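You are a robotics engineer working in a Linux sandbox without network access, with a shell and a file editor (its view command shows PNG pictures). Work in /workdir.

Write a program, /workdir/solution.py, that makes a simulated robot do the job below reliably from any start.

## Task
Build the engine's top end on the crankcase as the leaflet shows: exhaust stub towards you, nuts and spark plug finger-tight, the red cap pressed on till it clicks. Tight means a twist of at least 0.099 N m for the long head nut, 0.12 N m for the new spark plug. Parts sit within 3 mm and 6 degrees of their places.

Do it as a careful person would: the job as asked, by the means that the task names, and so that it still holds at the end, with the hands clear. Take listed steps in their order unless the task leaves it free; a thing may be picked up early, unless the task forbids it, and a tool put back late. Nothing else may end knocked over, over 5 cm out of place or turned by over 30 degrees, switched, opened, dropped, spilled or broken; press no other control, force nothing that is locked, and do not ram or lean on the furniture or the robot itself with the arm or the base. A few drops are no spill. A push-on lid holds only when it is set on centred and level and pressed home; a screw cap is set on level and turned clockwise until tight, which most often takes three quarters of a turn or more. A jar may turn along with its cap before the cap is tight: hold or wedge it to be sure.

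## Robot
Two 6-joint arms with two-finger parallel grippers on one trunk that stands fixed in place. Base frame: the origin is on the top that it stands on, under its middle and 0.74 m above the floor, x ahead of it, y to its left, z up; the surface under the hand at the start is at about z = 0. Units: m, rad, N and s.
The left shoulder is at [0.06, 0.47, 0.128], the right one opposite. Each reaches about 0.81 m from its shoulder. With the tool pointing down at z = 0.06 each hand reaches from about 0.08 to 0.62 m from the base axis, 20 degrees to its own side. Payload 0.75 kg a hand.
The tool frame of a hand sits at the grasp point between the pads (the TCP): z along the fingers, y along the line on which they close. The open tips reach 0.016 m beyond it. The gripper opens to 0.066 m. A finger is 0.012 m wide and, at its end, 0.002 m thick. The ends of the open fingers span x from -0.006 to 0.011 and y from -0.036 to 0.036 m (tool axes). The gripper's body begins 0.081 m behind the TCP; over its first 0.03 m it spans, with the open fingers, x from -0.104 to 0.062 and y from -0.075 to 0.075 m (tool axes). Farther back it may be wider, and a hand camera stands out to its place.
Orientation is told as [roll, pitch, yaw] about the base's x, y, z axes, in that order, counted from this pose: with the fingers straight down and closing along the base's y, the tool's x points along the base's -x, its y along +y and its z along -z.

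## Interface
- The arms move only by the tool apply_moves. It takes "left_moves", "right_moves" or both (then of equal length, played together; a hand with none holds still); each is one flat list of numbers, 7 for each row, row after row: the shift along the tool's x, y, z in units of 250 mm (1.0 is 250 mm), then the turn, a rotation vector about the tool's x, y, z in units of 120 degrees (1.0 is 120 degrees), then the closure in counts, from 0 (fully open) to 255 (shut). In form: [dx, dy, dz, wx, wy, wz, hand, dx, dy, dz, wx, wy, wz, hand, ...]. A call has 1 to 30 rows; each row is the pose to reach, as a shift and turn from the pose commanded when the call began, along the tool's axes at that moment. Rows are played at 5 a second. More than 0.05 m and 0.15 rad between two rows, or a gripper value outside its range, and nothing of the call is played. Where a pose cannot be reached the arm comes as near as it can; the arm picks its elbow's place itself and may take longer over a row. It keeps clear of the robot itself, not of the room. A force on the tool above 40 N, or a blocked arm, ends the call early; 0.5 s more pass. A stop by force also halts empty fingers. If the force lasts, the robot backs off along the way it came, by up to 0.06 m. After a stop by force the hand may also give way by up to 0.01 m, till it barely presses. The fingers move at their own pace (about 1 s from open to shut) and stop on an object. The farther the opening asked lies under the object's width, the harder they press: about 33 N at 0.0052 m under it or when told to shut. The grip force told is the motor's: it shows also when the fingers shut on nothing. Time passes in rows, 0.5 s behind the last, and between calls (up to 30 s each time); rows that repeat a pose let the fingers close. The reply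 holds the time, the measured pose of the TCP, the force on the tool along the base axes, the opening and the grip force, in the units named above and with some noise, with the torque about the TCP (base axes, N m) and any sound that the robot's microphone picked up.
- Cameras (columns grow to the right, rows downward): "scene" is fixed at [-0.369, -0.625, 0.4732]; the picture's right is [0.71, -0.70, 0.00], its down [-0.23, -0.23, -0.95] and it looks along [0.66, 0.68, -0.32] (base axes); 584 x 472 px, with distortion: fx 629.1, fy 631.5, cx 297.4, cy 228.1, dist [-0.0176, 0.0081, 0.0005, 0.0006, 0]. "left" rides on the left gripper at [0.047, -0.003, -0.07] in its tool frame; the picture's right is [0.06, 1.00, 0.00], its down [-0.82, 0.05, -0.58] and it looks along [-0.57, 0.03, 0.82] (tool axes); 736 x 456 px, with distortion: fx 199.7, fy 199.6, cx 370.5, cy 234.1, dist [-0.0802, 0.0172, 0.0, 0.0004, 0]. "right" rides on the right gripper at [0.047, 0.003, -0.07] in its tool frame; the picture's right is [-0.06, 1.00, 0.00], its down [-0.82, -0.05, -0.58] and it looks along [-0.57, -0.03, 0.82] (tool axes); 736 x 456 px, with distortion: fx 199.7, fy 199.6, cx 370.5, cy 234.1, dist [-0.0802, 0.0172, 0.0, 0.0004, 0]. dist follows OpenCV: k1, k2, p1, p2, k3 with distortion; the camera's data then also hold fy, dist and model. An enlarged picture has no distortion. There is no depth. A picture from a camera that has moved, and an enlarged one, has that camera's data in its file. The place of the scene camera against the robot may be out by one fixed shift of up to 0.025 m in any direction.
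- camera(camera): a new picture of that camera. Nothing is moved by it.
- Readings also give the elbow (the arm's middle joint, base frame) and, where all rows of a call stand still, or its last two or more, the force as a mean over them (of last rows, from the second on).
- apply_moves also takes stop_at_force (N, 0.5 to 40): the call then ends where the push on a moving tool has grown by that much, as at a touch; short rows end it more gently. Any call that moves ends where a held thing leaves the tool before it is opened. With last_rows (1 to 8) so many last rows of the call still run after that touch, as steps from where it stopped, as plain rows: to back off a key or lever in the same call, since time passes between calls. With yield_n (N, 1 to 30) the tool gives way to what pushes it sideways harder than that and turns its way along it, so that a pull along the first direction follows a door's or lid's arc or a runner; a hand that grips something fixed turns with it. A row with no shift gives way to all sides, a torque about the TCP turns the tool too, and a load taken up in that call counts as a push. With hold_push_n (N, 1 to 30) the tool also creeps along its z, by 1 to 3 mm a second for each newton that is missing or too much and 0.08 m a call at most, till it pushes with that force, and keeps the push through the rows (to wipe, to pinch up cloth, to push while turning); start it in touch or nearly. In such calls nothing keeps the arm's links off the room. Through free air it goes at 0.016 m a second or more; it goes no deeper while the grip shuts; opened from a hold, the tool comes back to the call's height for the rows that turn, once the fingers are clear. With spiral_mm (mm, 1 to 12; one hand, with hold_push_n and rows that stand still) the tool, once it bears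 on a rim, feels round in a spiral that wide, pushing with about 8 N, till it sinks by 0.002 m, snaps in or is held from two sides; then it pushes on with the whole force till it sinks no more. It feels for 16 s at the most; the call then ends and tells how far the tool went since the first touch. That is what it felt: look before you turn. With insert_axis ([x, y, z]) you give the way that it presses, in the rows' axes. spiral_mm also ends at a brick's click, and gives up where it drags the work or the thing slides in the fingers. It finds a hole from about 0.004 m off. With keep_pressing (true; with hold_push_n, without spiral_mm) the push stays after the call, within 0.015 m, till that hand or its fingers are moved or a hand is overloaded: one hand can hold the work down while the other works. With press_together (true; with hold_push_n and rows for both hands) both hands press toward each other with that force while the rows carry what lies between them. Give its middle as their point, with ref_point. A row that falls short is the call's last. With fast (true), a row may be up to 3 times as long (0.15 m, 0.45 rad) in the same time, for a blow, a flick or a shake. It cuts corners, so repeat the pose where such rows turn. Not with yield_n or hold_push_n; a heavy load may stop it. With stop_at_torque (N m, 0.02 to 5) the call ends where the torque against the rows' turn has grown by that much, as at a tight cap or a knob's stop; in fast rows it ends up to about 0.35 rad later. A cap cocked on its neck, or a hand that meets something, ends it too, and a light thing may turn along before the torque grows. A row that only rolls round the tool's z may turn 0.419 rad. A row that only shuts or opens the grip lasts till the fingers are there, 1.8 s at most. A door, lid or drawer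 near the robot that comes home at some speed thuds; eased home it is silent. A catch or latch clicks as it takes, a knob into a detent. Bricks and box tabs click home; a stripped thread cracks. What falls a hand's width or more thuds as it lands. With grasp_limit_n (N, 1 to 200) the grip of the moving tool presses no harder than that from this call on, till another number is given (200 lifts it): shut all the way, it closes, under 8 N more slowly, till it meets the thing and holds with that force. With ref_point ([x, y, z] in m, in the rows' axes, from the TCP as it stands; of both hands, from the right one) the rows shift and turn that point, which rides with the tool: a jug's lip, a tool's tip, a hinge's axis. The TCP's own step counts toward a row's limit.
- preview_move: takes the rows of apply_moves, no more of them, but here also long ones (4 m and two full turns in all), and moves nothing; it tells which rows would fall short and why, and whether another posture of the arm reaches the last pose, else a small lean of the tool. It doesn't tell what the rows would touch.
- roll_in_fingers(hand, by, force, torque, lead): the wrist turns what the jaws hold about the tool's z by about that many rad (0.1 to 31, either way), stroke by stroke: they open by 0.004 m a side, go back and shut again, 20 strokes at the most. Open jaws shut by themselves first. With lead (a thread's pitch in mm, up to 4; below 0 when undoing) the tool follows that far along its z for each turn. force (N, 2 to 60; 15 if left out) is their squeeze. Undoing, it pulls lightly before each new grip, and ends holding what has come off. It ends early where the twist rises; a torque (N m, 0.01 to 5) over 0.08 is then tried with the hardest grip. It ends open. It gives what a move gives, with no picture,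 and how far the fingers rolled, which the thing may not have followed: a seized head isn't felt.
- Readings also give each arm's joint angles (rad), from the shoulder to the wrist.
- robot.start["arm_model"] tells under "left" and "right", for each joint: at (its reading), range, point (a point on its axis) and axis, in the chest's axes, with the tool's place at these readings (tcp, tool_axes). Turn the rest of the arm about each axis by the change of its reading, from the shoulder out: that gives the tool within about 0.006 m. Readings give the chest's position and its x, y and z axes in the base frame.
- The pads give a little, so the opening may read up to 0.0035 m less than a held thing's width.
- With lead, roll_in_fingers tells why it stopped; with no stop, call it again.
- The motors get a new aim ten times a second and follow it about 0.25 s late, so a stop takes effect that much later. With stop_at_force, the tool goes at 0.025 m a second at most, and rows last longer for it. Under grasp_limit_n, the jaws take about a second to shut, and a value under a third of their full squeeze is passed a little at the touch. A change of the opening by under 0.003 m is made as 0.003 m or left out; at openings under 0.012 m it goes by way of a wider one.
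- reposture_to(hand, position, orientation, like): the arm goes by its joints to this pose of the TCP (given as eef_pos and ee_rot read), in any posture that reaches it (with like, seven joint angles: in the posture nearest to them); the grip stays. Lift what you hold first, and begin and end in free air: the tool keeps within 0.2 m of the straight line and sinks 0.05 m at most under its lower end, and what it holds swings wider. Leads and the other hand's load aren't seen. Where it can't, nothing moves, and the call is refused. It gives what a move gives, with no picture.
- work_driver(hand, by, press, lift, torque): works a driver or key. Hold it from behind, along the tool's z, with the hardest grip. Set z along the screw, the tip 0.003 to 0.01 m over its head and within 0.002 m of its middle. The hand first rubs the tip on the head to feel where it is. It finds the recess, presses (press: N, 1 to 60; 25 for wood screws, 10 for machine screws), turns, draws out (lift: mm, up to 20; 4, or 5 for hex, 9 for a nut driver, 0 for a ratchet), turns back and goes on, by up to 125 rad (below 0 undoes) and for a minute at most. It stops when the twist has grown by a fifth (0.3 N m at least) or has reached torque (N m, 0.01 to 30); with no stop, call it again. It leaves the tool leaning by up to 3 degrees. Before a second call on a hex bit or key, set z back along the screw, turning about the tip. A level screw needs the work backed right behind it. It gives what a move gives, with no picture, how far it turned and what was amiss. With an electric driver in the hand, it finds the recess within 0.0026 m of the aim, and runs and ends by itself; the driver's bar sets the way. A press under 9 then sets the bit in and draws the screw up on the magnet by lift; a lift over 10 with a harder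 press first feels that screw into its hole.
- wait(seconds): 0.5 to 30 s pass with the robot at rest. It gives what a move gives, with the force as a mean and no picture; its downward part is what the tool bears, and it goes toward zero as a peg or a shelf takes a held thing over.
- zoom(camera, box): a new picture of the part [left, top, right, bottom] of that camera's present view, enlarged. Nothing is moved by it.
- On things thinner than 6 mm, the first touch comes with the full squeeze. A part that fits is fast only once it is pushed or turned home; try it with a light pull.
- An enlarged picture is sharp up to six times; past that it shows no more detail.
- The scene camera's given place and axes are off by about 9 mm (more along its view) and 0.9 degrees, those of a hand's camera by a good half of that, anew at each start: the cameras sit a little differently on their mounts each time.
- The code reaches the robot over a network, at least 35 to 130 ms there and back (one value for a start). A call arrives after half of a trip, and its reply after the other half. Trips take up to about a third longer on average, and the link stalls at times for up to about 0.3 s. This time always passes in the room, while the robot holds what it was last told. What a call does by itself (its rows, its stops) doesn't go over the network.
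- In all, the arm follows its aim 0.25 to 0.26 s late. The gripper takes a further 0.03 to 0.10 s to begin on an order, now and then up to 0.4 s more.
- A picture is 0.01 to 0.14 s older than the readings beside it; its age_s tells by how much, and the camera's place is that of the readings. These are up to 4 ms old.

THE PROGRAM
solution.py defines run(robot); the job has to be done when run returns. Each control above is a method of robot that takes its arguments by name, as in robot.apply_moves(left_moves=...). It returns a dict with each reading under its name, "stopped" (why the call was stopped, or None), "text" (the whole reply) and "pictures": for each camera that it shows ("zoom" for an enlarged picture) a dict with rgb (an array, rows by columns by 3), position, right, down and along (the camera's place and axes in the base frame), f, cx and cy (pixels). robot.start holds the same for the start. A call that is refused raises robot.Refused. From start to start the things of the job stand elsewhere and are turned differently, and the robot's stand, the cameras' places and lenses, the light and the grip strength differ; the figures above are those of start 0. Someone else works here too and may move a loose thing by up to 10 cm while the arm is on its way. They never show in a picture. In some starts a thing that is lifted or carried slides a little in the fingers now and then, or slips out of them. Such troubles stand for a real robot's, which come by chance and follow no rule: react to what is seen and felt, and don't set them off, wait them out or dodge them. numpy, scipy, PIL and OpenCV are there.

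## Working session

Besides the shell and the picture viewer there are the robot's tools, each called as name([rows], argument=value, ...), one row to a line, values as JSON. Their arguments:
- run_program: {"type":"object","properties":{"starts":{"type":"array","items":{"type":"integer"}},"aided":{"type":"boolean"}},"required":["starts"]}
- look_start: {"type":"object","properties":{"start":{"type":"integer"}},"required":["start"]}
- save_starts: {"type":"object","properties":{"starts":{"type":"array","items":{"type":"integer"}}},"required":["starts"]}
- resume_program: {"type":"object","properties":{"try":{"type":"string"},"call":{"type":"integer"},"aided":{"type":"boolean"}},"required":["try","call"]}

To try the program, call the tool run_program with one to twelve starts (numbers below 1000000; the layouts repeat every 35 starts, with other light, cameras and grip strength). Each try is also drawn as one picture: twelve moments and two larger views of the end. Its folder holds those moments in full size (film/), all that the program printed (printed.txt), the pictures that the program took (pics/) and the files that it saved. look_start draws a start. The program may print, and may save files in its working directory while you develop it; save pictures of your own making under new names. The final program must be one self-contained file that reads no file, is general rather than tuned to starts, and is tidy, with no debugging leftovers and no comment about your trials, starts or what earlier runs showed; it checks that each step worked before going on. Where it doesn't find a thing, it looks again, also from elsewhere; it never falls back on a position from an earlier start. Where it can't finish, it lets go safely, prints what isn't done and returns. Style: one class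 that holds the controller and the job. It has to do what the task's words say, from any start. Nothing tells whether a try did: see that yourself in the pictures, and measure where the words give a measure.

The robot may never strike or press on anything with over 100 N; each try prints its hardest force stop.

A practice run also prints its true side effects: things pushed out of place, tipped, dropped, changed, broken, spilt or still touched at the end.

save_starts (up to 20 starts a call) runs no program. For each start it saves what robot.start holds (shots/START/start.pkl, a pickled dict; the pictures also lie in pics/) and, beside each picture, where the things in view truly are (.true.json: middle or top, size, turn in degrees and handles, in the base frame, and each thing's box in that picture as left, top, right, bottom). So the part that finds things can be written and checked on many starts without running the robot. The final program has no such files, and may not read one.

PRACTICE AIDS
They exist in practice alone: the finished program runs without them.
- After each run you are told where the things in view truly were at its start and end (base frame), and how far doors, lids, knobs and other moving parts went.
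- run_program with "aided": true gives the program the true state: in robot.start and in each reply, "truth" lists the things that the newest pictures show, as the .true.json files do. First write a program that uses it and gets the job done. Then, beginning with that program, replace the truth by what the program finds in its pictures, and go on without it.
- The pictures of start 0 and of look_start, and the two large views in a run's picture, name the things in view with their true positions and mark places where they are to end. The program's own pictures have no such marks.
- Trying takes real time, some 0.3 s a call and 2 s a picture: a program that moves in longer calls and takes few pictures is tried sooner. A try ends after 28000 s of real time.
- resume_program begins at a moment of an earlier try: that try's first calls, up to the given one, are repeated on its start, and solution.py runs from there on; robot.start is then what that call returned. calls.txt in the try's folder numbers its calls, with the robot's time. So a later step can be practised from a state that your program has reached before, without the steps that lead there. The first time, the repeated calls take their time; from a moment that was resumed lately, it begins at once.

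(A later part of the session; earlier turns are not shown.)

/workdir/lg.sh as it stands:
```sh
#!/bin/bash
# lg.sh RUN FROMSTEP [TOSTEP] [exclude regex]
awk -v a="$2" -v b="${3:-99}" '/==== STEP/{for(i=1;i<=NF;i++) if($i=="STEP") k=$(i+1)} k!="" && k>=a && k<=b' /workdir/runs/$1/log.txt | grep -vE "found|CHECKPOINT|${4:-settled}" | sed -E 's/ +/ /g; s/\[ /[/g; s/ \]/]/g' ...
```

View /workdir/v/b.png

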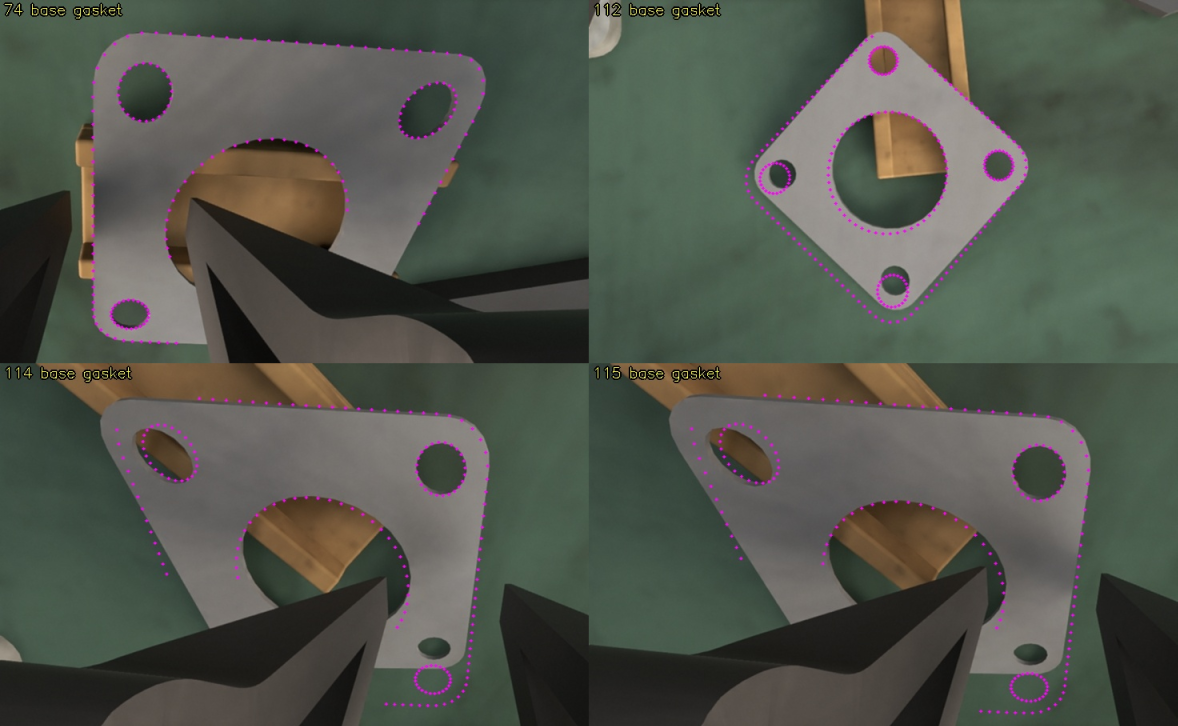

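View /workdir/v/a.png

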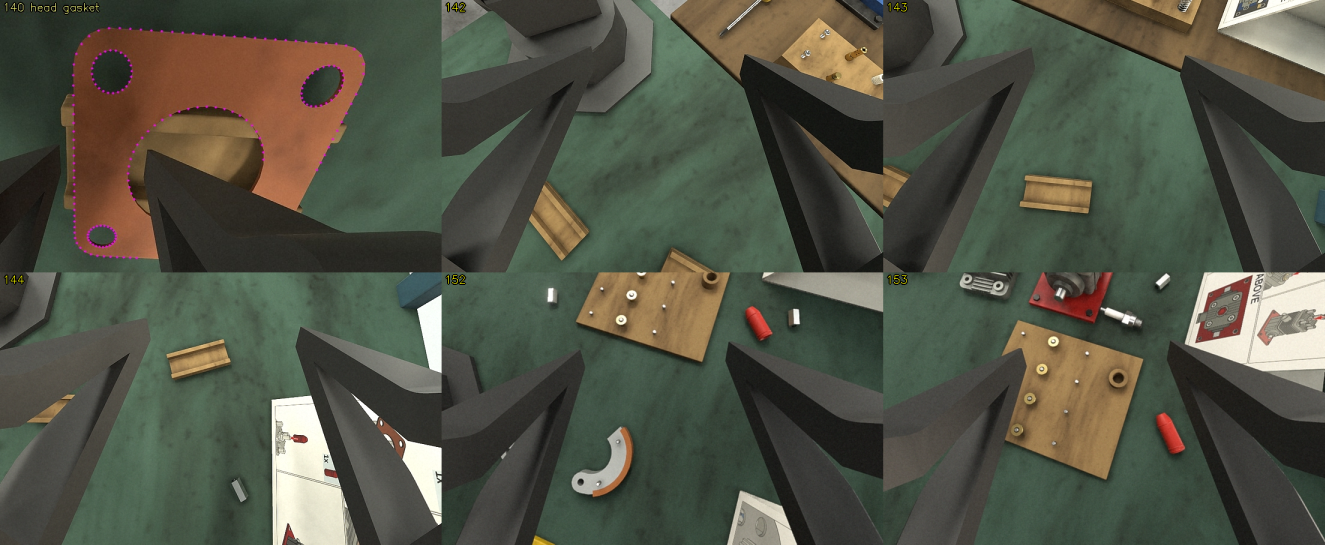

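```bash
cd /workdir; for s in 0 3 14 8; do stat -c '%y %n' runs/027_start$s/p/0001.pkl runs/027_start$s/log.txt; done; W=150 ./lg.sh 027_start0 3 3 NOTHING | head -70
```

```text
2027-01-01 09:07:47.185966340 +0000 runs/027_start0/p/0001.pkl
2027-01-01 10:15:33.240379296 +0000 runs/027_start0/log.txt
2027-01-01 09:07:45.300176451 +0000 runs/027_start3/p/0001.pkl
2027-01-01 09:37:44.112283588 +0000 runs/027_start3/log.txt
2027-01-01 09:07:47.296585689 +0000 runs/027_start14/p/0001.pkl
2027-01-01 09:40:23.860290326 +0000 runs/027_start14/log.txt
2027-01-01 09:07:47.052231964 +0000 runs/027_start8/p/0001.pkl
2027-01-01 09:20:17.092239427 +0000 runs/027_start8/log.txt
[242 p77] ==== STEP 3 barrel
[245 p78] examine barrel [0.54] True [0.4014 0.159 0.0352]
[245 p78] plan barrel left 1.82 117 [-0.71 0.26 1.79 -0.17 0.79 0.42] [-1.13 0.45 1.25 -0.17 1.15 0.47]
[248 p79] look barrel [0.45] [0.7 1.9 -0. 0. 0. 0.8]
[250 p80] look barrel [0.45] [-0.4 -0.2 0. 0. 0. 2.3]
[251 p80] settled 1 [0.3 0.2 0.4 8.6 -7.8 2.9]
[253 p80] settled 1 [0.2 -0.7 -0. -3.6 -3. 5.3]
[254 p81] look barrel [0.53] [0.5 0.2 0. 0. 0. -2.1]
[255 p81] closed 0.0203 [-0.9 0.5 0.2 -1.8 -4.6 -2.8]
[258 p82] look barrel [0.55, 0.38, 0.39, 0.21] [0.8 1.2 -0. -9.7 6.1 34.8]
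[259 p83] studs 0.59 [0.4 -0.9 -0.2 0. -0. 0.7]
[260 p83] stopped left stopped in row 3 (left hand): the force on the tool passed its limit at 40 N (the readings are from after the stop); the comman
[265 p83] settled 2 [-0.4 0.7 -1. 4.5 -0.5 -4.7]
[266 p84] look barrel [0.51, 0.35, 0.38, 0.2] [0.9 1.2 -0. -12. 4. 30.9]
[270 p84] settled 4 [-0.7 -0.1 0.2 -1.8 1.5 3.4]
[271 p84] lowered [0.7 0.1 7.5] [10.3, -19.9, 11.2]
[272 p84] lowered [1.2 0.4 10.5] [7.8, -10.6, 16.6]
[281 p84] settled 8 [1.4 0.5 0.6 -7.1 -7.9 1.8]
[282 p84] lowered [-0.8 -1.1 6.6] [10.6, -21.8, 10.4]
[283 p84] lowered [-0.8 -1. 10.2] [9.6, -20.6, 11.4]
[292 p84] settled 8 [0.1 0.1 1.3 -6.4 -3.2 -2.4]
[293 p84] lowered [0.5 0.3 6.8] [12.1, -25.2, 9.2]
[294 p84] lowered [0.1 -0.1 10.6] [6.3, -10.7, 11.4]
[296 p85] look barrel [0.55, 0.38, 0.53, 0.21] [0.8 0.9 0.1 -25.6 8.8 19.4]
[300 p85] settled 4 [0.2 0.1 -0.5 -4.7 -4.3 -5.2]
[301 p85] lowered [-0. -0.4 6.5] [12.0, -25.6, 8.3]
[302 p85] lowered [-0. -0.1 9.6] [10.2, -22.7, 9.9]
[308 p85] settled 5 [0.5 -0.1 -0.5 -4.7 -4.3 0.8]
[309 p85] lowered [1. -0.4 7.2] [12.1, -24.6, 8.8]
[310 p85] lowered [0.9 -0.1 9.8] [12.4, -23.9, 9.4]
[319 p85] settled 8 [0.2 0.6 -0.5 -4.8 -4.9 0.6]
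[320 p85] lowered [-0.6 -1. 8.7] [12.4, -25.5, 8.6]
[321 p85] lowered [-1.3 -1.9 11.1] [8.1, -18.9, 14.6]
[323 p86] look barrel [0.55, 0.37, 0.53, 0.22] [1. 1.6 0.4 -8.7 0.1 19.7]
[331 p86] settled 8 [-0.3 -0.1 -0.3 -4.7 -4.8 0.5]
[332 p86] lowered [0.1 0.5 7.2] [11.9, -24.6, 8.0]
[333 p86] lowered [-0.3 -1. 11.8] [6.0, -14.1, 10.7]
[342 p86] settled 8 [-1.6 -1.6 -1.3 -4.6 5.3 -1.4]
[343 p86] lowered [1.9 -0.2 7.7] [9.2, -19.3, 13.7]
[344 p86] lowered [1.6 -0.7 11.5] [7.3, -15.8, 14.0]
[353 p86] settled 8 [-0.4 0.1 1.3 -7.4 -3.4 -1.3]
[354 p86] lowered [-0.6 -1. 8.7] [11.6, -23.8, 8.8]
[355 p86] lowered [-1.9 -1.9 11.3] [6.7, -17.7, 14.8]
[355 p86] TROUBLE the barrel does not go on
[361 p87] look barrel [0.54, 0.41, 0.37, 0.23] [-0. 2.1 0.3 -1.6 0.3 19.2]
[362 p87] settled 0 [-1.5 1.1 -0.5 8. -5.8 -5.]
[363 p87] pressed 1.5 [1.4 -0.6 0.1] [0.3, -0.4, 4.0] 
[369 p88] examine barrel [0.6] True [0.4033 0.1606 0.0354]
[369 p88] plan barrel left 1.82 117 [-0.71 0.26 1.79 -0.16 0.78 0.39] [-1.13 0.45 1.25 -0.17 1.15 0.47]
[372 p89] look barrel [0.44] [1.4 1.3 0.2 0. 0. -2.1]
[374 p90] look barrel [0.45] [0.3 -0. -0. 0. 0. -0.]
[377 p90] settled 3 [-0.1 0.5 -0.7 12.4 12.4 -3.7]
[380 p90] settled 2 [0.1 0.3 -0.3 4.1 4.7 -0.7]
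[381 p91] look barrel [0.54] [-0.6 -0.4 -0.7 0. 0. 0.4]
[382 p91] closed 0.0202 [0.9 -0.6 0.9 1.9 5.9 -0.3]
[385 p92] look barrel [0.55, 0.39, 0.53, 0.19] [0.8 0.8 0.6 -0.6 5.3 22.3]
[386 p93] studs 0.6 [0.4 -1.4 1.2 -0.3 -0.7 0.1]
[387 p93] stopped left stopped in row 3 (left hand): the force on the tool passed its limit at 40 N (the readings are from after the stop); the comman
[392 p93] settled 2 [0.9 0.1 1.1 -3.5 -5.4 2.6]
[393 p94] look barrel [0.55, 0.38, 0.52, 0.18] [0.9 0.7 0.5 -3.6 6.3 22.]
[401 p94] settled 8 [-0.1 -0.1 1.2 -4.2 -3.5 -4.8]
[402 p94] lowered [-1.1 0.3 2.7] [10.7, -24.5, 5.0]
[403 p94] pressed 4 [-1.6 -0.4 -2.1] [1.8, -3.4, 9.2] 
[407 p95] studs 0.51 [0.4 -0.3 -0.2 -0.1 -0.5 -1.2]
[408 p96] look barrel [0.46, 0.42] [-0.3 -0.1 -1. 2.1 0.1 11.5]
[408 p96] over seat barrel True -0.0
```

```bash
cd /workdir; W=130 ./lg.sh 027_start0 4 7 "settled|look dowel" | head -120
```

```text
[408 p96] ==== STEP 4 dowel
[412 p97] examine dowel [0.67, 0.67, 0.23, 0.24, 0.22, 0.24, 0.25, 0.26] True [0.1449 -0.1952 0.0068]
[412 p97] plan dowel right 2.24 216 [1.34 0.2 2.09 -0.11 1.08 -0.17] [1.28 0.43 1.2 -0.26 1.34 -2.08]
[421 p100] closed 0.0085 [-0.1 -0.8 0.3 2.3 -1.9 -0.6]
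[425 p102] studs 0.65 [-1. -1.2 -0.1 -0.1 0.2 2.3]
[432 p104] studs 0.68 [0.4 0.7 0.2 0.1 -0. 0.]
[435 p104] lowered [-0.9 -0. -0.1] [4.5, 15.8, 7.3]
[439 p104] press home dowel right 2.8 -1.0
[442 p105] studs 0.62 [-0.5 -0.7 0.3 0. 0.2 2.]
[453 p105] pressed 18 [-0.5 0.8 -1.] [1.7, 2.7, 22.6] 
[457 p106] over seat dowel True 0.3
[458 p106] ==== STEP 5 dowel
[462 p107] examine dowel [0.51, 0.51, 0.21, 0.18, 0.18, 0.19, 0.21, 0.16] True [0.36 0.0367 0.0074]
[462 p107] plan dowel left 6.39 168 [-0.87 0.88 0.89 -0.22 1.54 -0.86] [-1.14 0.68 0.76 0.07 1.45 2.77]
[475 p110] closed 0.0083 [-0.3 0.3 -0. -5.5 1. 4.1]
[480 p112] studs 0.45 [-0.5 -0.9 0.4 0.2 -0.2 -1.7]
[487 p114] studs 0.56 [0.2 -0. 0.1 0.4 -0.1 2.3]
[493 p114] lowered [-0.3 -0.6 5.4] [11.8, -25.9, 12.8]
[494 p114] lowered [0.1 -0.4 9.5] [10.6, -24.5, 13.0]
[497 p114] lowered [-0.1 1. 9.2] [10.7, -24.0, 5.6]
[498 p114] lowered [-0.4 0.6 0.5] [3.9, -9.1, 0.3]
[502 p114] press home dowel right 2.5 -1.0
[505 p115] studs 0.61 [-0.7 -0.1 0.4 0. -0.3 -0.7]
[515 p115] pressed 18 [-0.9 -0.7 -2.3] [-1.5, -4.7, 16.9] 
[519 p116] over seat dowel True -0.7
[522 p116] stopped right stopped in row 9 (right hand): the force on the tool passed its limit at 40 N (the readings are from afte
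[522 p116] pressed 25 [-0.4 0.1 -1.7] [2.5, 5.1, 5.8] 
[526 p117] over seat dowel True 1.1
[527 p117] ==== STEP 6 head gasket
[531 p118] examine head gasket [0.71] True [0.412 0.2923 0.016]
[531 p118] plan head gasket left 2.96 72 [-0.54 0.45 1.64 0.23 1.17 -2.14] [-1.14 0.48 1.14 -0.13 1.28 0.44]
[534 p119] look head gasket [0.78] [-0.4 -1.3 0.8 0. 0. -0.]
[536 p120] look head gasket [0.79] [0.2 0.2 -0.9 0. 0. -2.]
[539 p121] look head gasket [0.81] [0.1 0.2 -0.2 0. 0. 4.3]
[540 p121] closed 0.0157 [-0.2 -0.1 1.1 -0.4 0. -7.1]
[543 p122] look head gasket [0.77, 0.31, 0.75, 0.56] [0.3 0.3 -2.2 25.3 53.6 10.2]
[544 p123] studs 0.58 [1.3 -0.6 0.6 -1.3 -2. 2.]
[549 p124] look head gasket [0.78, 0.36, 0.76, 0.59] [0.3 0.4 -2.2 25.8 52.6 10.9]
[552 p124] lowered [0.4 -0.5 1.6] [5.6, -14.7, 5.7]
[557 p125] studs 0.5 [0.6 -0.6 -0.3 -0. -0.4 -0.6]
[558 p126] look head gasket [0.36, 0.32] [1.7 -0.5 3.9 -16.2 14.9 3.6]
[558 p126] over seat head gasket True 4.9
[558 p126] ==== STEP 7 head
[561 p127] examine head [0.51] True [0.217 0.114 0.0157]
[561 p127] plan head right 2.33 16 [1.26 0.9 0.8 0.16 1.23 -0.85] [1.21 0.43 1.18 -0.28 1.41 1.24]
[565 p128] look head [0.54] [-2. -0.1 -0.6 0. 0. 1.3]
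[567 p129] look head [0.59] [-0.4 0.6 0.3 0. 0. -2.8]
[573 p130] look head [0.6] [0.4 -0.6 -0.7 0. 0. -0.3]
[574 p130] closed 0.0317 [0.6 -0.6 1.2 -0.2 0.1 0.6]
[577 p131] look head [0.29, 0.26, 0.27, 0.24] [0.6 1.2 -1. -15.8 19. -11.6]
[578 p132] studs 0.69 [0.2 0.8 0.6 0.1 -0.1 -1.8]
[581 p133] look head [0.4, 0.22, 0.26, 0.22] [0.1 0.7 -0.7 -4. -78. -66.2]
[584 p133] lowered [0.5 -0.7 10.7] [6.1, 15.9, 18.5]
[585 p133] lowered [1.3 -0.4 14.5] [5.4, 15.3, 20.9]
[591 p133] lowered [-0.3 0.5 10.6] [6.7, 21.3, 13.8]
[592 p133] lowered [-0.3 0.7 14.] [4.7, 18.2, 21.5]
[598 p133] lowered [1. 1.6 9.] [6.4, 20.3, 19.1]
[599 p133] lowered [1.9 1.5 12.5] [9.5, 21.3, 20.2]
[601 p134] look head [0.27, 0.21, 0.26, 0.23] [-0.8 0.3 -1.4 7.1 22.1 -4.]
[607 p134] lowered [0.8 0.6 7.8] [5.5, 15.7, 15.9]
[608 p134] lowered [1. 1.1 12.1] [6.5, 20.2, 20.0]
[616 p134] lowered [0.1 -0.2 7.5] [7.5, 21.4, 12.3]
[617 p134] lowered [0.8 -0.1 11.6] [5.9, 18.1, 19.5]
[622 p134] lowered [0.6 0.3 8.5] [9.0, 22.8, 11.1]
[623 p134] lowered [0.4 0.2 10.8] [7.4, 19.7, 20.9]
[625 p135] look head [0.27, 0.21, 0.22, 0.15] [-0.3 0.5 -0.7 12.7 20.6 -46.]
[628 p135] lowered [-0.5 1. 7.2] [7.6, 22.2, 11.3]
[629 p135] lowered [0.5 0.7 11.2] [5.5, 21.2, 20.2]
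[632 p135] lowered [0.8 0.6 7.1] [6.5, 16.3, 16.7]
[633 p135] lowered [1.3 0.5 10.7] [5.2, 17.3, 20.1]
[639 p135] lowered [-0.1 0.2 7.] [6.2, 22.3, 11.9]
[640 p135] lowered [-0.4 0.6 11.] [5.1, 18.3, 20.0]
[640 p135] TROUBLE the head does not go on
[646 p136] look head [0.28, 0.22, 0.24, 0.19] [0. 0.1 -0.5 -16.1 -27.6 3.3]
[648 p136] pressed 1.5 [-0. -0.3 0.] [4.5, 13.5, 11.5] 
[654 p137] examine head [0.13] True [0.2179 0.1137 0.0148]
[692 p155] board 0.84 0.68 [0.3322 -0.227 -0.0015] 0.6796913
[692 p155] head 0.45 0.46 [0.2173 0.1118 -0.0007] 0.1092886
[695 p156] examine head [0.55] True [0.2185 0.1133 0.0158]
[695 p156] plan head right 2.0 16 [1.27 0.86 0.88 0.12 1.15 -0.61] [1.21 0.43 1.18 -0.28 1.41 1.24]
[699 p157] look head [0.57] [-2.4 -0.4 -0.3 0. 0. -1.4]
[701 p158] look head [0.59] [0.2 -0.2 0.2 0. 0. -1.8]
[707 p159] look head [0.6] [-0.9 0.2 -0.5 0. 0. 2.6]
[708 p159] closed 0.0317 [-0.3 0.6 1.1 -3.8 0.1 -3.8]
[711 p160] look head [0.53, 0.5, 0.42, 0.23] [0.4 0.5 1.5 7.3 1.3 8.4]
[712 p161] studs 0.6 [0.2 1.2 1. -0.1 -0.7 1.8]
[718 p162] look head [0.51, 0.49, 0.41, 0.22] [0.4 0.5 1.5 4.7 -0. 8.3]
[724 p162] lowered [1.1 -0.4 4.2] [7.1, 22.4, 10.6]
[725 p162] lowered [1.1 -0.3 8.3] [5.3, 16.0, 16.9]
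[727 p162] lowered [1.6 -0.1 4.6] [6.1, 19.4, 14.7]
[728 p162] lowered [1.2 0.1 8.4] [5.4, 17.4, 17.0]
[731 p162] lowered [0.7 0.1 -0.4] [3.7, 12.0, 4.6]
[732 p162] pressed 4 [0.5 -0.6 2.8] [-1.7, -5.8, 9.6] 
[736 p163] studs 0.36 [-0.5 0.2 0.1 0.5 -0.6 -3.1]
[737 p164] look head [0.56, 0.52] [1.5 0.6 5. -8.1 9.6 0.1]
[737 p164] over seat head True 6.0
[737 p164] press home head right 0.6 -1.0
[740 p165] studs 0.33 [-0.8 -0.5 0.6 -0.6 -1.5 -1.6]
[744 p165] pressed 15 [0.1 -0.2 5.1] [0.9, 1.3, 25.3] 
[748 p166] look head [0.58, 0.54] [0.3 0.3 4.5 -15.3 2.9 -0.9]
[748 p166] over seat head True 5.5
[758 p166] stopped right stopped in row 9 (right hand): the force on the tool passed its limit at 40 N (the readings are from afte
[758 p166] pressed 28 [-0.2 -0.1 5.1] [3.4, 6.9, 6.2] 
[762 p167] look head [0.55, 0.53] [0.9 0.4 4.9 -15.3 4.3 -2.3]
[762 p167] over seat head True 5.9
[762 p167] TROUBLE the head does not go home
[769 p168] studs 0.35 [-1.1 0.3 -1. -0.2 0.6 0.5]
[770 p169] look head [0.58, 0.54] [0.4 0.6 5.8 -18.2 14.4 -0.4]
[770 p169] over seat head True 6.8
[770 p169] press home head right 0.6 -1.0
[773 p170] studs 0.33 [-0.8 -0.5 0.6 -0.9 -1.1 -3.9]
[778 p170] pressed 15 [0.1 -0.2 5.1] [-5.5, -10.7, 15.7] 
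[782 p171] look head [0.56, 0.53] [1. 0.5 4.9 -14.8 2.7 -0.2]
[782 p171] over seat head True 5.9
[786 p171] stopped right stopped in row 8 (right hand): the force on the tool passed its limit at 40 N (the readings are from afte
[786 p171] pressed 28 [0.2 0. 5.] [2.2, 6.8, 6.5] 
[790 p172] look head [0.57, 0.53] [0.2 0.5 4.4 -14.8 2.7 2.9]
[790 p172] over seat head True 5.4
[790 p172] TROUBLE the head does not go home
[797 p173] studs 0.35 [-1.3 0.3 -1.3 -0.2 0.6 2.4]
```

```bash
cd /workdir; sed -n 400,412p runs/027_start0/log.txt | cut -c1-150; W=140 ./lg.sh 027_start0 8 13 "settled|look washer|look nut|studs 0" | head -150
```

```text
[797 p173] studs 0.35 [-1.3  0.3 -1.3 -0.2  0.6  2.4]
[798 p174] look head [0.57, 0.53] [  0.5   0.6   5.9 -16.4  16.9   1.1]
[798 p174] over seat head True 6.9
[798 p174] press home head right 0.6 -1.0
[801 p175] studs 0.33 [-0.5 -0.8  0.6 -0.4 -1.4 -1.8]
[807 p175]   settled 5 [ 0.2 -0.2  0.5  1.5  0.2 -1.7]
[809 p175]   pressed 15 [-0.9 -1.2  4.4] [-7.9, -15.6, 13.0] 
[813 p176] look head [0.56, 0.53] [-0.2  0.1 -2.2  3.2 -4.9 13. ]
[813 p176] over seat head True -1.2
[818 p176]   settled 5 [-0.4 -0.3 -0.1 -2.1  4.2  0.6]
[820 p176]   pressed 28 [ 0.1 -0.4 -1.5] [1.3, 7.2, 32.1] 
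[824 p177] look head [0.57, 0.53] [ 0.4 -0.4 -1.7  4.8 -6.4 11. ]
[824 p177] over seat head True -0.7
[825 p177] ==== STEP 8 washer
[828 p178] examine washer [0.7] True [0.2997 -0.2479 0.019]
[828 p178] plan washer right 2.98 360 [0.76 0.12 2.13 -0.04 0.86 1.04] [1.18 0.59 0.86 -0.04 1.65 -0.37]
[839 p181] closed 0.0139 [0.6 0. -0. -0.4 -1. -5.6]
[853 p185] lowered [0.6 1. 3.9] [5.6, 14.2, 5.5]
[854 p185] lowered [-0.3 1.5 1.1] [8.6, 21.9, 8.6]
[860 p187] over seat washer True 0.2
[860 p187] ==== STEP 9 washer
[863 p188] examine washer [0.7] True [0.2996 -0.2905 0.0192]
[863 p188] plan washer right 2.16 312 [0.65 0.04 2.23 -0.04 0.84 1.2] [1.03 0.48 1.06 -0.04 1.57 -0.52]
[872 p191] closed 0.0139 [0.3 -0.5 0.2 2.1 -1.2 1.1]
[884 p195] lowered [-0. 0.2 1.6] [8.9, 15.7, 6.3]
[890 p197] over seat washer True -0.3
[890 p197] ==== STEP 10 washer
[893 p198] examine washer [0.59] True [0.3013 -0.1607 0.0191]
[893 p198] plan washer right 3.39 360 [0.8 0.33 1.83 0.25 1.03 -1.95] [1.04 0.48 1.08 0.1 1.33 -0.53]
[906 p201] closed 0.0139 [0.3 0.3 -0.4 -7.9 -0.3 3.5]
[919 p205] lowered [0.7 1. 4.7] [11.0, 17.2, 14.0]
[920 p205] lowered [0.4 0.5 2.8] [7.8, 12.3, 6.6]
[926 p207] over seat washer True -1.2
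[926 p207] ==== STEP 11 washer
[929 p208] examine washer [0.21] True [0.3024 -0.205 0.0191]
[967 p226] board 0.82 0.5 [0.329 -0.2293 -0.0019] 0.6758151
[969 p227] examine washer [0.6] True [0.2996 -0.2079 0.0195]
[969 p227] plan washer right 1.84 312 [0.84 0.2 2.01 -0.04 0.9 0.34] [1.14 0.37 1.23 -0.04 1.51 -0.41]
[980 p230] closed 0.0139 [0.3 -0.6 0.1 1.9 3.5 0.1]
[994 p234] lowered [-0. 0.6 3.3] [5.0, 11.5, 6.6]
[995 p234] lowered [-0.6 0.4 3.1] [5.2, 11.7, 6.0]
[1001 p236] over seat washer True 0.1
[1001 p236] ==== STEP 12 nut
[1004 p237] examine nut [0.63, 0.22, 0.17, 0.62, 0.48, 0.42] False [0.1893 -0.0069 0.0068]
[1004 p237] plan nut right 4.74 192 [1.44 0.32 2.16 -1.84 0.24 -1.02] [0.83 0.9 1.02 0.74 0.73 -1.17]
[1004 p237] plan nut left 2.42 24 [-0.79 0.78 1.02 -0.02 1.33 0.25] [-1.15 0.59 0.82 -0.02 1.72 0.4]
[1004 p237] plan nut right 7.27 288 [1.44 0.32 2.16 -1.84 0.24 -1.02] [1.33 0.72 1.37 0.9 0.81 -1.58]
[1004 p237] plan nut left 2.17 24 [-1.5 0.19 2.04 -0.02 0.91 -0.21] [-1.15 0.59 0.82 -0.02 1.72 0.4]
[1004 p237] plan nut right 7.92 288 [1.44 0.32 2.16 -1.84 0.24 -1.02] [1.38 0.94 0.93 -0.86 0.99 1.48]
[1004 p237] plan nut left 2.1 24 [-0.92 0.42 1.67 -0.02 1.04 -1.72] [-1.15 0.59 0.82 -0.02 1.72 0.4]
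[1004 p237] plan nut right 4.79 192 [1.44 0.32 2.16 -1.84 0.24 -1.02] [1.48 0.9 1.01 -0.89 1.04 1.59]
[1004 p237] plan nut left 2.1 24 [-1.04 0.33 1.82 -0.02 0.99 1.3] [-1.15 0.59 0.82 -0.02 1.72 0.4]
[1019 p240] closed 0.0139 [-1.1 0.6 0.1 0.2 1.3 -12.2]
[1020 p240] TROUBLE no clear way for the right arm
[1028 p241] pressed 1.5 [1.6 -0.6 -0.2] [2.3, -1.1, 5.1] 
[1034 p242] examine nut [0.64, 0.18, 0.19, 0.62, 0.49, 0.42] False [0.1914 -0.0073 0.0072]
[1034 p242] plan nut right 4.87 216 [1.43 0.32 2.17 -1.87 0.23 -1.] [0.83 0.89 1.02 0.73 0.73 -1.17]
[1034 p242] plan nut left 2.42 24 [-0.79 0.78 1.02 -0.02 1.33 0.25] [-1.15 0.59 0.82 -0.02 1.72 0.4]
[1034 p242] plan nut right 7.34 336 [1.43 0.32 2.17 -1.87 0.23 -1.] [1.33 0.71 1.38 0.9 0.81 -1.58]
[1034 p242] plan nut left 2.17 24 [-1.5 0.19 2.04 -0.02 0.91 -0.21] [-1.15 0.59 0.82 -0.02 1.72 0.4]
[1034 p242] plan nut right 7.97 336 [1.43 0.32 2.17 -1.87 0.23 -1.] [1.38 0.95 0.93 -0.86 1. 1.48]
[1034 p242] plan nut left 2.1 24 [-0.92 0.42 1.67 -0.02 1.04 -1.72] [-1.15 0.59 0.82 -0.02 1.72 0.4]
[1034 p242] plan nut right 4.92 240 [1.43 0.32 2.17 -1.87 0.23 -1.] [1.48 0.91 1.01 -0.89 1.04 1.59]
[1034 p242] plan nut left 2.1 24 [-1.04 0.33 1.82 -0.02 0.99 1.3] [-1.15 0.59 0.82 -0.02 1.72 0.4]
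[1034 p242] plan nut right 13.25 336 [1.43 0.32 2.17 -1.87 0.23 -1.] [0.9 1.17 0.47 0.55 0.9 -0.88]
[1034 p242] plan nut left 2.16 24 [-0.7 0.63 1.31 -0.02 1.2 0.33] [-1.15 0.59 0.82 -0.02 1.72 0.4]
[1045 p245] closed 0.0139 [-0.6 0.4 0.3 -0.2 1.5 -3.4]
[1054 p246] pressed 1.5 [0.8 1.1 0.9] [-0.6, -22.6, 5.3] 
[1060 p247] examine nut [0.64, 0.42, 0.42, 0.32, 0.32] True [0.2626 0.1198 0.0121]
[1060 p247] plan nut left 2.1 24 [-1.03 0.34 1.81 -0.02 0.99 1.3] [-1.15 0.59 0.82 -0.02 1.72 0.4]
[1073 p250] closed 0.0121 [0.3 0.4 0.3 10.2 5.2 -6.4]
[1089 p254] lowered [0.1 -0.4 0.4] [8.6, -18.7, 8.4]
[1091 p254] twist 0.01 12.1 [0.6 1. -1.8] 0.05 [0.76 1.77]
[1094 p255] hexagon 0.86 0 [-28.2 26.7 167.5] 0.0
[1103 p255] twist 0.01 12.1 [-0. 0.5 -4.] 0.02 [0.81 1.73]
[1106 p256] hexagon 0.86 0 [-28.6 26.8 167.] 0.0
[1111 p256] twist 0.01 12.1 [0.5 0.3 -1.9] 0.05 [0.81 1.73]
[1114 p257] hexagon 0.85 0 [-28.1 27.2 166.] 0.01
[1123 p257] twist 0.01 12.1 [-0.1 0.3 -1.4] 0.0 [0.81 1.73]
[1126 p258] hexagon 0.86 0 [-28.4 26.7 165.8] 0.0
[1135 p258] twist 0.01 12.1 [0.8 0.2 -0.7] 0.07 [0.81 1.72]
[1138 p259] hexagon 0.85 0 [-28. 26.8 164.6] 0.0
[1144 p259] twist 0.01 12.1 [-0.1 0.1 -1.4] 0.06 [0.81 1.72]
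[1147 p260] hexagon 0.84 0 [-27.9 27. 163.2] 0.0
[1155 p260] twist 0.01 12.1 [0.4 0. 1.9] 0.05 [0.81 1.73]
[1158 p261] hexagon 0.83 0 [-28.5 26.9 162.5] 0.0
[1162 p261] stopped left stopped in row 16 (left hand): the torque grew by the amount asked; the commanded pose is now the measured one
[1162 p261] twist 3.24 12.1 [0.3 0.8 0.7] -0.2 [0.82 1.72]
[1165 p262] hexagon 0.77 0 [-28.3 27.9 162.4] -0.0
[1173 p262] tighten True [0.21, 0.2, 0.21, 0.23] 12.2 
[1176 p263] hexagon 0.79 0 [-28.3 28.1 162.3] -0.12
[1177 p263] ==== STEP 13 nut
[1181 p264] examine nut [0.55, 0.17, 0.11, 0.57, 0.36, 0.43] False [0.4887 -0.0277 0.0071]
[1181 p264] plan nut right 10.73 192 [0.86 0.65 1.45 -0.33 0.41 -2.68] [1.47 0.31 2.28 -2.84 0.37 2.95]
[1181 p264] plan nut right 2.12 36 [1.42 0.55 1.47 -0.04 1.1 0.65] [1.03 0.47 1.04 -0.04 1.6 -0.52]
[1181 p264] plan nut right 4.51 192 [0.86 0.65 1.45 -0.33 0.41 -2.68] [0.8 0.87 1.17 1.12 0.64 -1.54]
[1181 p264] plan nut right 5.91 192 [0.86 0.65 1.45 -0.33 0.41 -2.68] [0.87 1.06 0.79 0.91 0.68 -1.23]
[1181 p264] plan nut right 4.71 192 [0.86 0.65 1.45 -0.33 0.41 -2.68] [1.95 0.28 2.34 -1.6 0.81 2.51]
[1196 p267] closed 0.0139 [0.5 1.1 0.6 -3. -7.4 0.7]
[1204 p268] pressed 1.5 [-0.4 0.1 0.8] [0.1, -13.2, 6.9] 
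[1211 p269] examine nut [0.63, 0.44, 0.43, 0.34, 0.33] True [0.1402 0.0022 0.0121]
[1211 p269] plan nut right 2.18 36 [1.42 0.55 1.45 -0.04 1.1 0.65] [1.03 0.47 1.04 -0.04 1.6 -0.52]
[1221 p272] closed 0.0121 [0.7 0. 0.8 -2.3 -0.4 -5.7]
[1233 p276] lowered [-0.6 0.5 -1.3] [6.6, 12.4, 5.6]
[1235 p276] twist 0.01 12.1 [0. 0. -1.1] 0.04 [1.02 1.62]
[1238 p277] hexagon 0.82 0 [27.5 -28.1 166.8] -0.0
[1247 p277] twist 0.01 12.1 [-0. 0.5 -1.3] 0.03 [1.04 1.6]
[1250 p278] hexagon 0.85 0 [28. -28. 166.2] -0.0
[1256 p278] twist 0.01 12.1 [-0.7 0.1 -1.9] 0.11 [1.04 1.6]
[1259 p279] hexagon 0.85 0 [27.9 -28. 165.5] 0.0
[1266 p279] twist 0.01 12.1 [-0.5 1. -0.4] -0.01 [1.04 1.6]
[1269 p280] hexagon 0.83 0 [27.6 -28.1 165.3] 0.0
[1276 p280] twist 0.01 12.1 [-0.2 -0.8 -0.7] 0.04 [1.04 1.6]
[1279 p281] hexagon 0.84 0 [27.9 -28.4 164.4] 0.0
[1283 p281] twist 0.01 12.1 [-0.8 0.9 -0.1] 0.08 [1.03 1.6]
[1286 p282] hexagon 0.85 0 [27.8 -28.3 163.2] 0.0
[1291 p282] twist 0.01 12.1 [0.1 0.2 0.5] 0.01 [1.03 1.61]
[1294 p283] hexagon 0.81 0 [28.1 -28.6 162.5] 0.0
[1302 p283] stopped right stopped in row 7 (right hand): the torque grew by the amount asked; the commanded pose is now the measured one
[1302 p283] twist 4.4 12.1 [0.1 0.4 0.5] -0.14 [1.03 1.61]
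[1305 p284] hexagon 0.69 0 [27.4 -28.4 162.7] 0.0
[1313 p284] tighten True [0.18, 0.25, 0.25] 12.2 
[1316 p285] hexagon 0.74 0 [27.3 -28.7 162.2] -0.05
```

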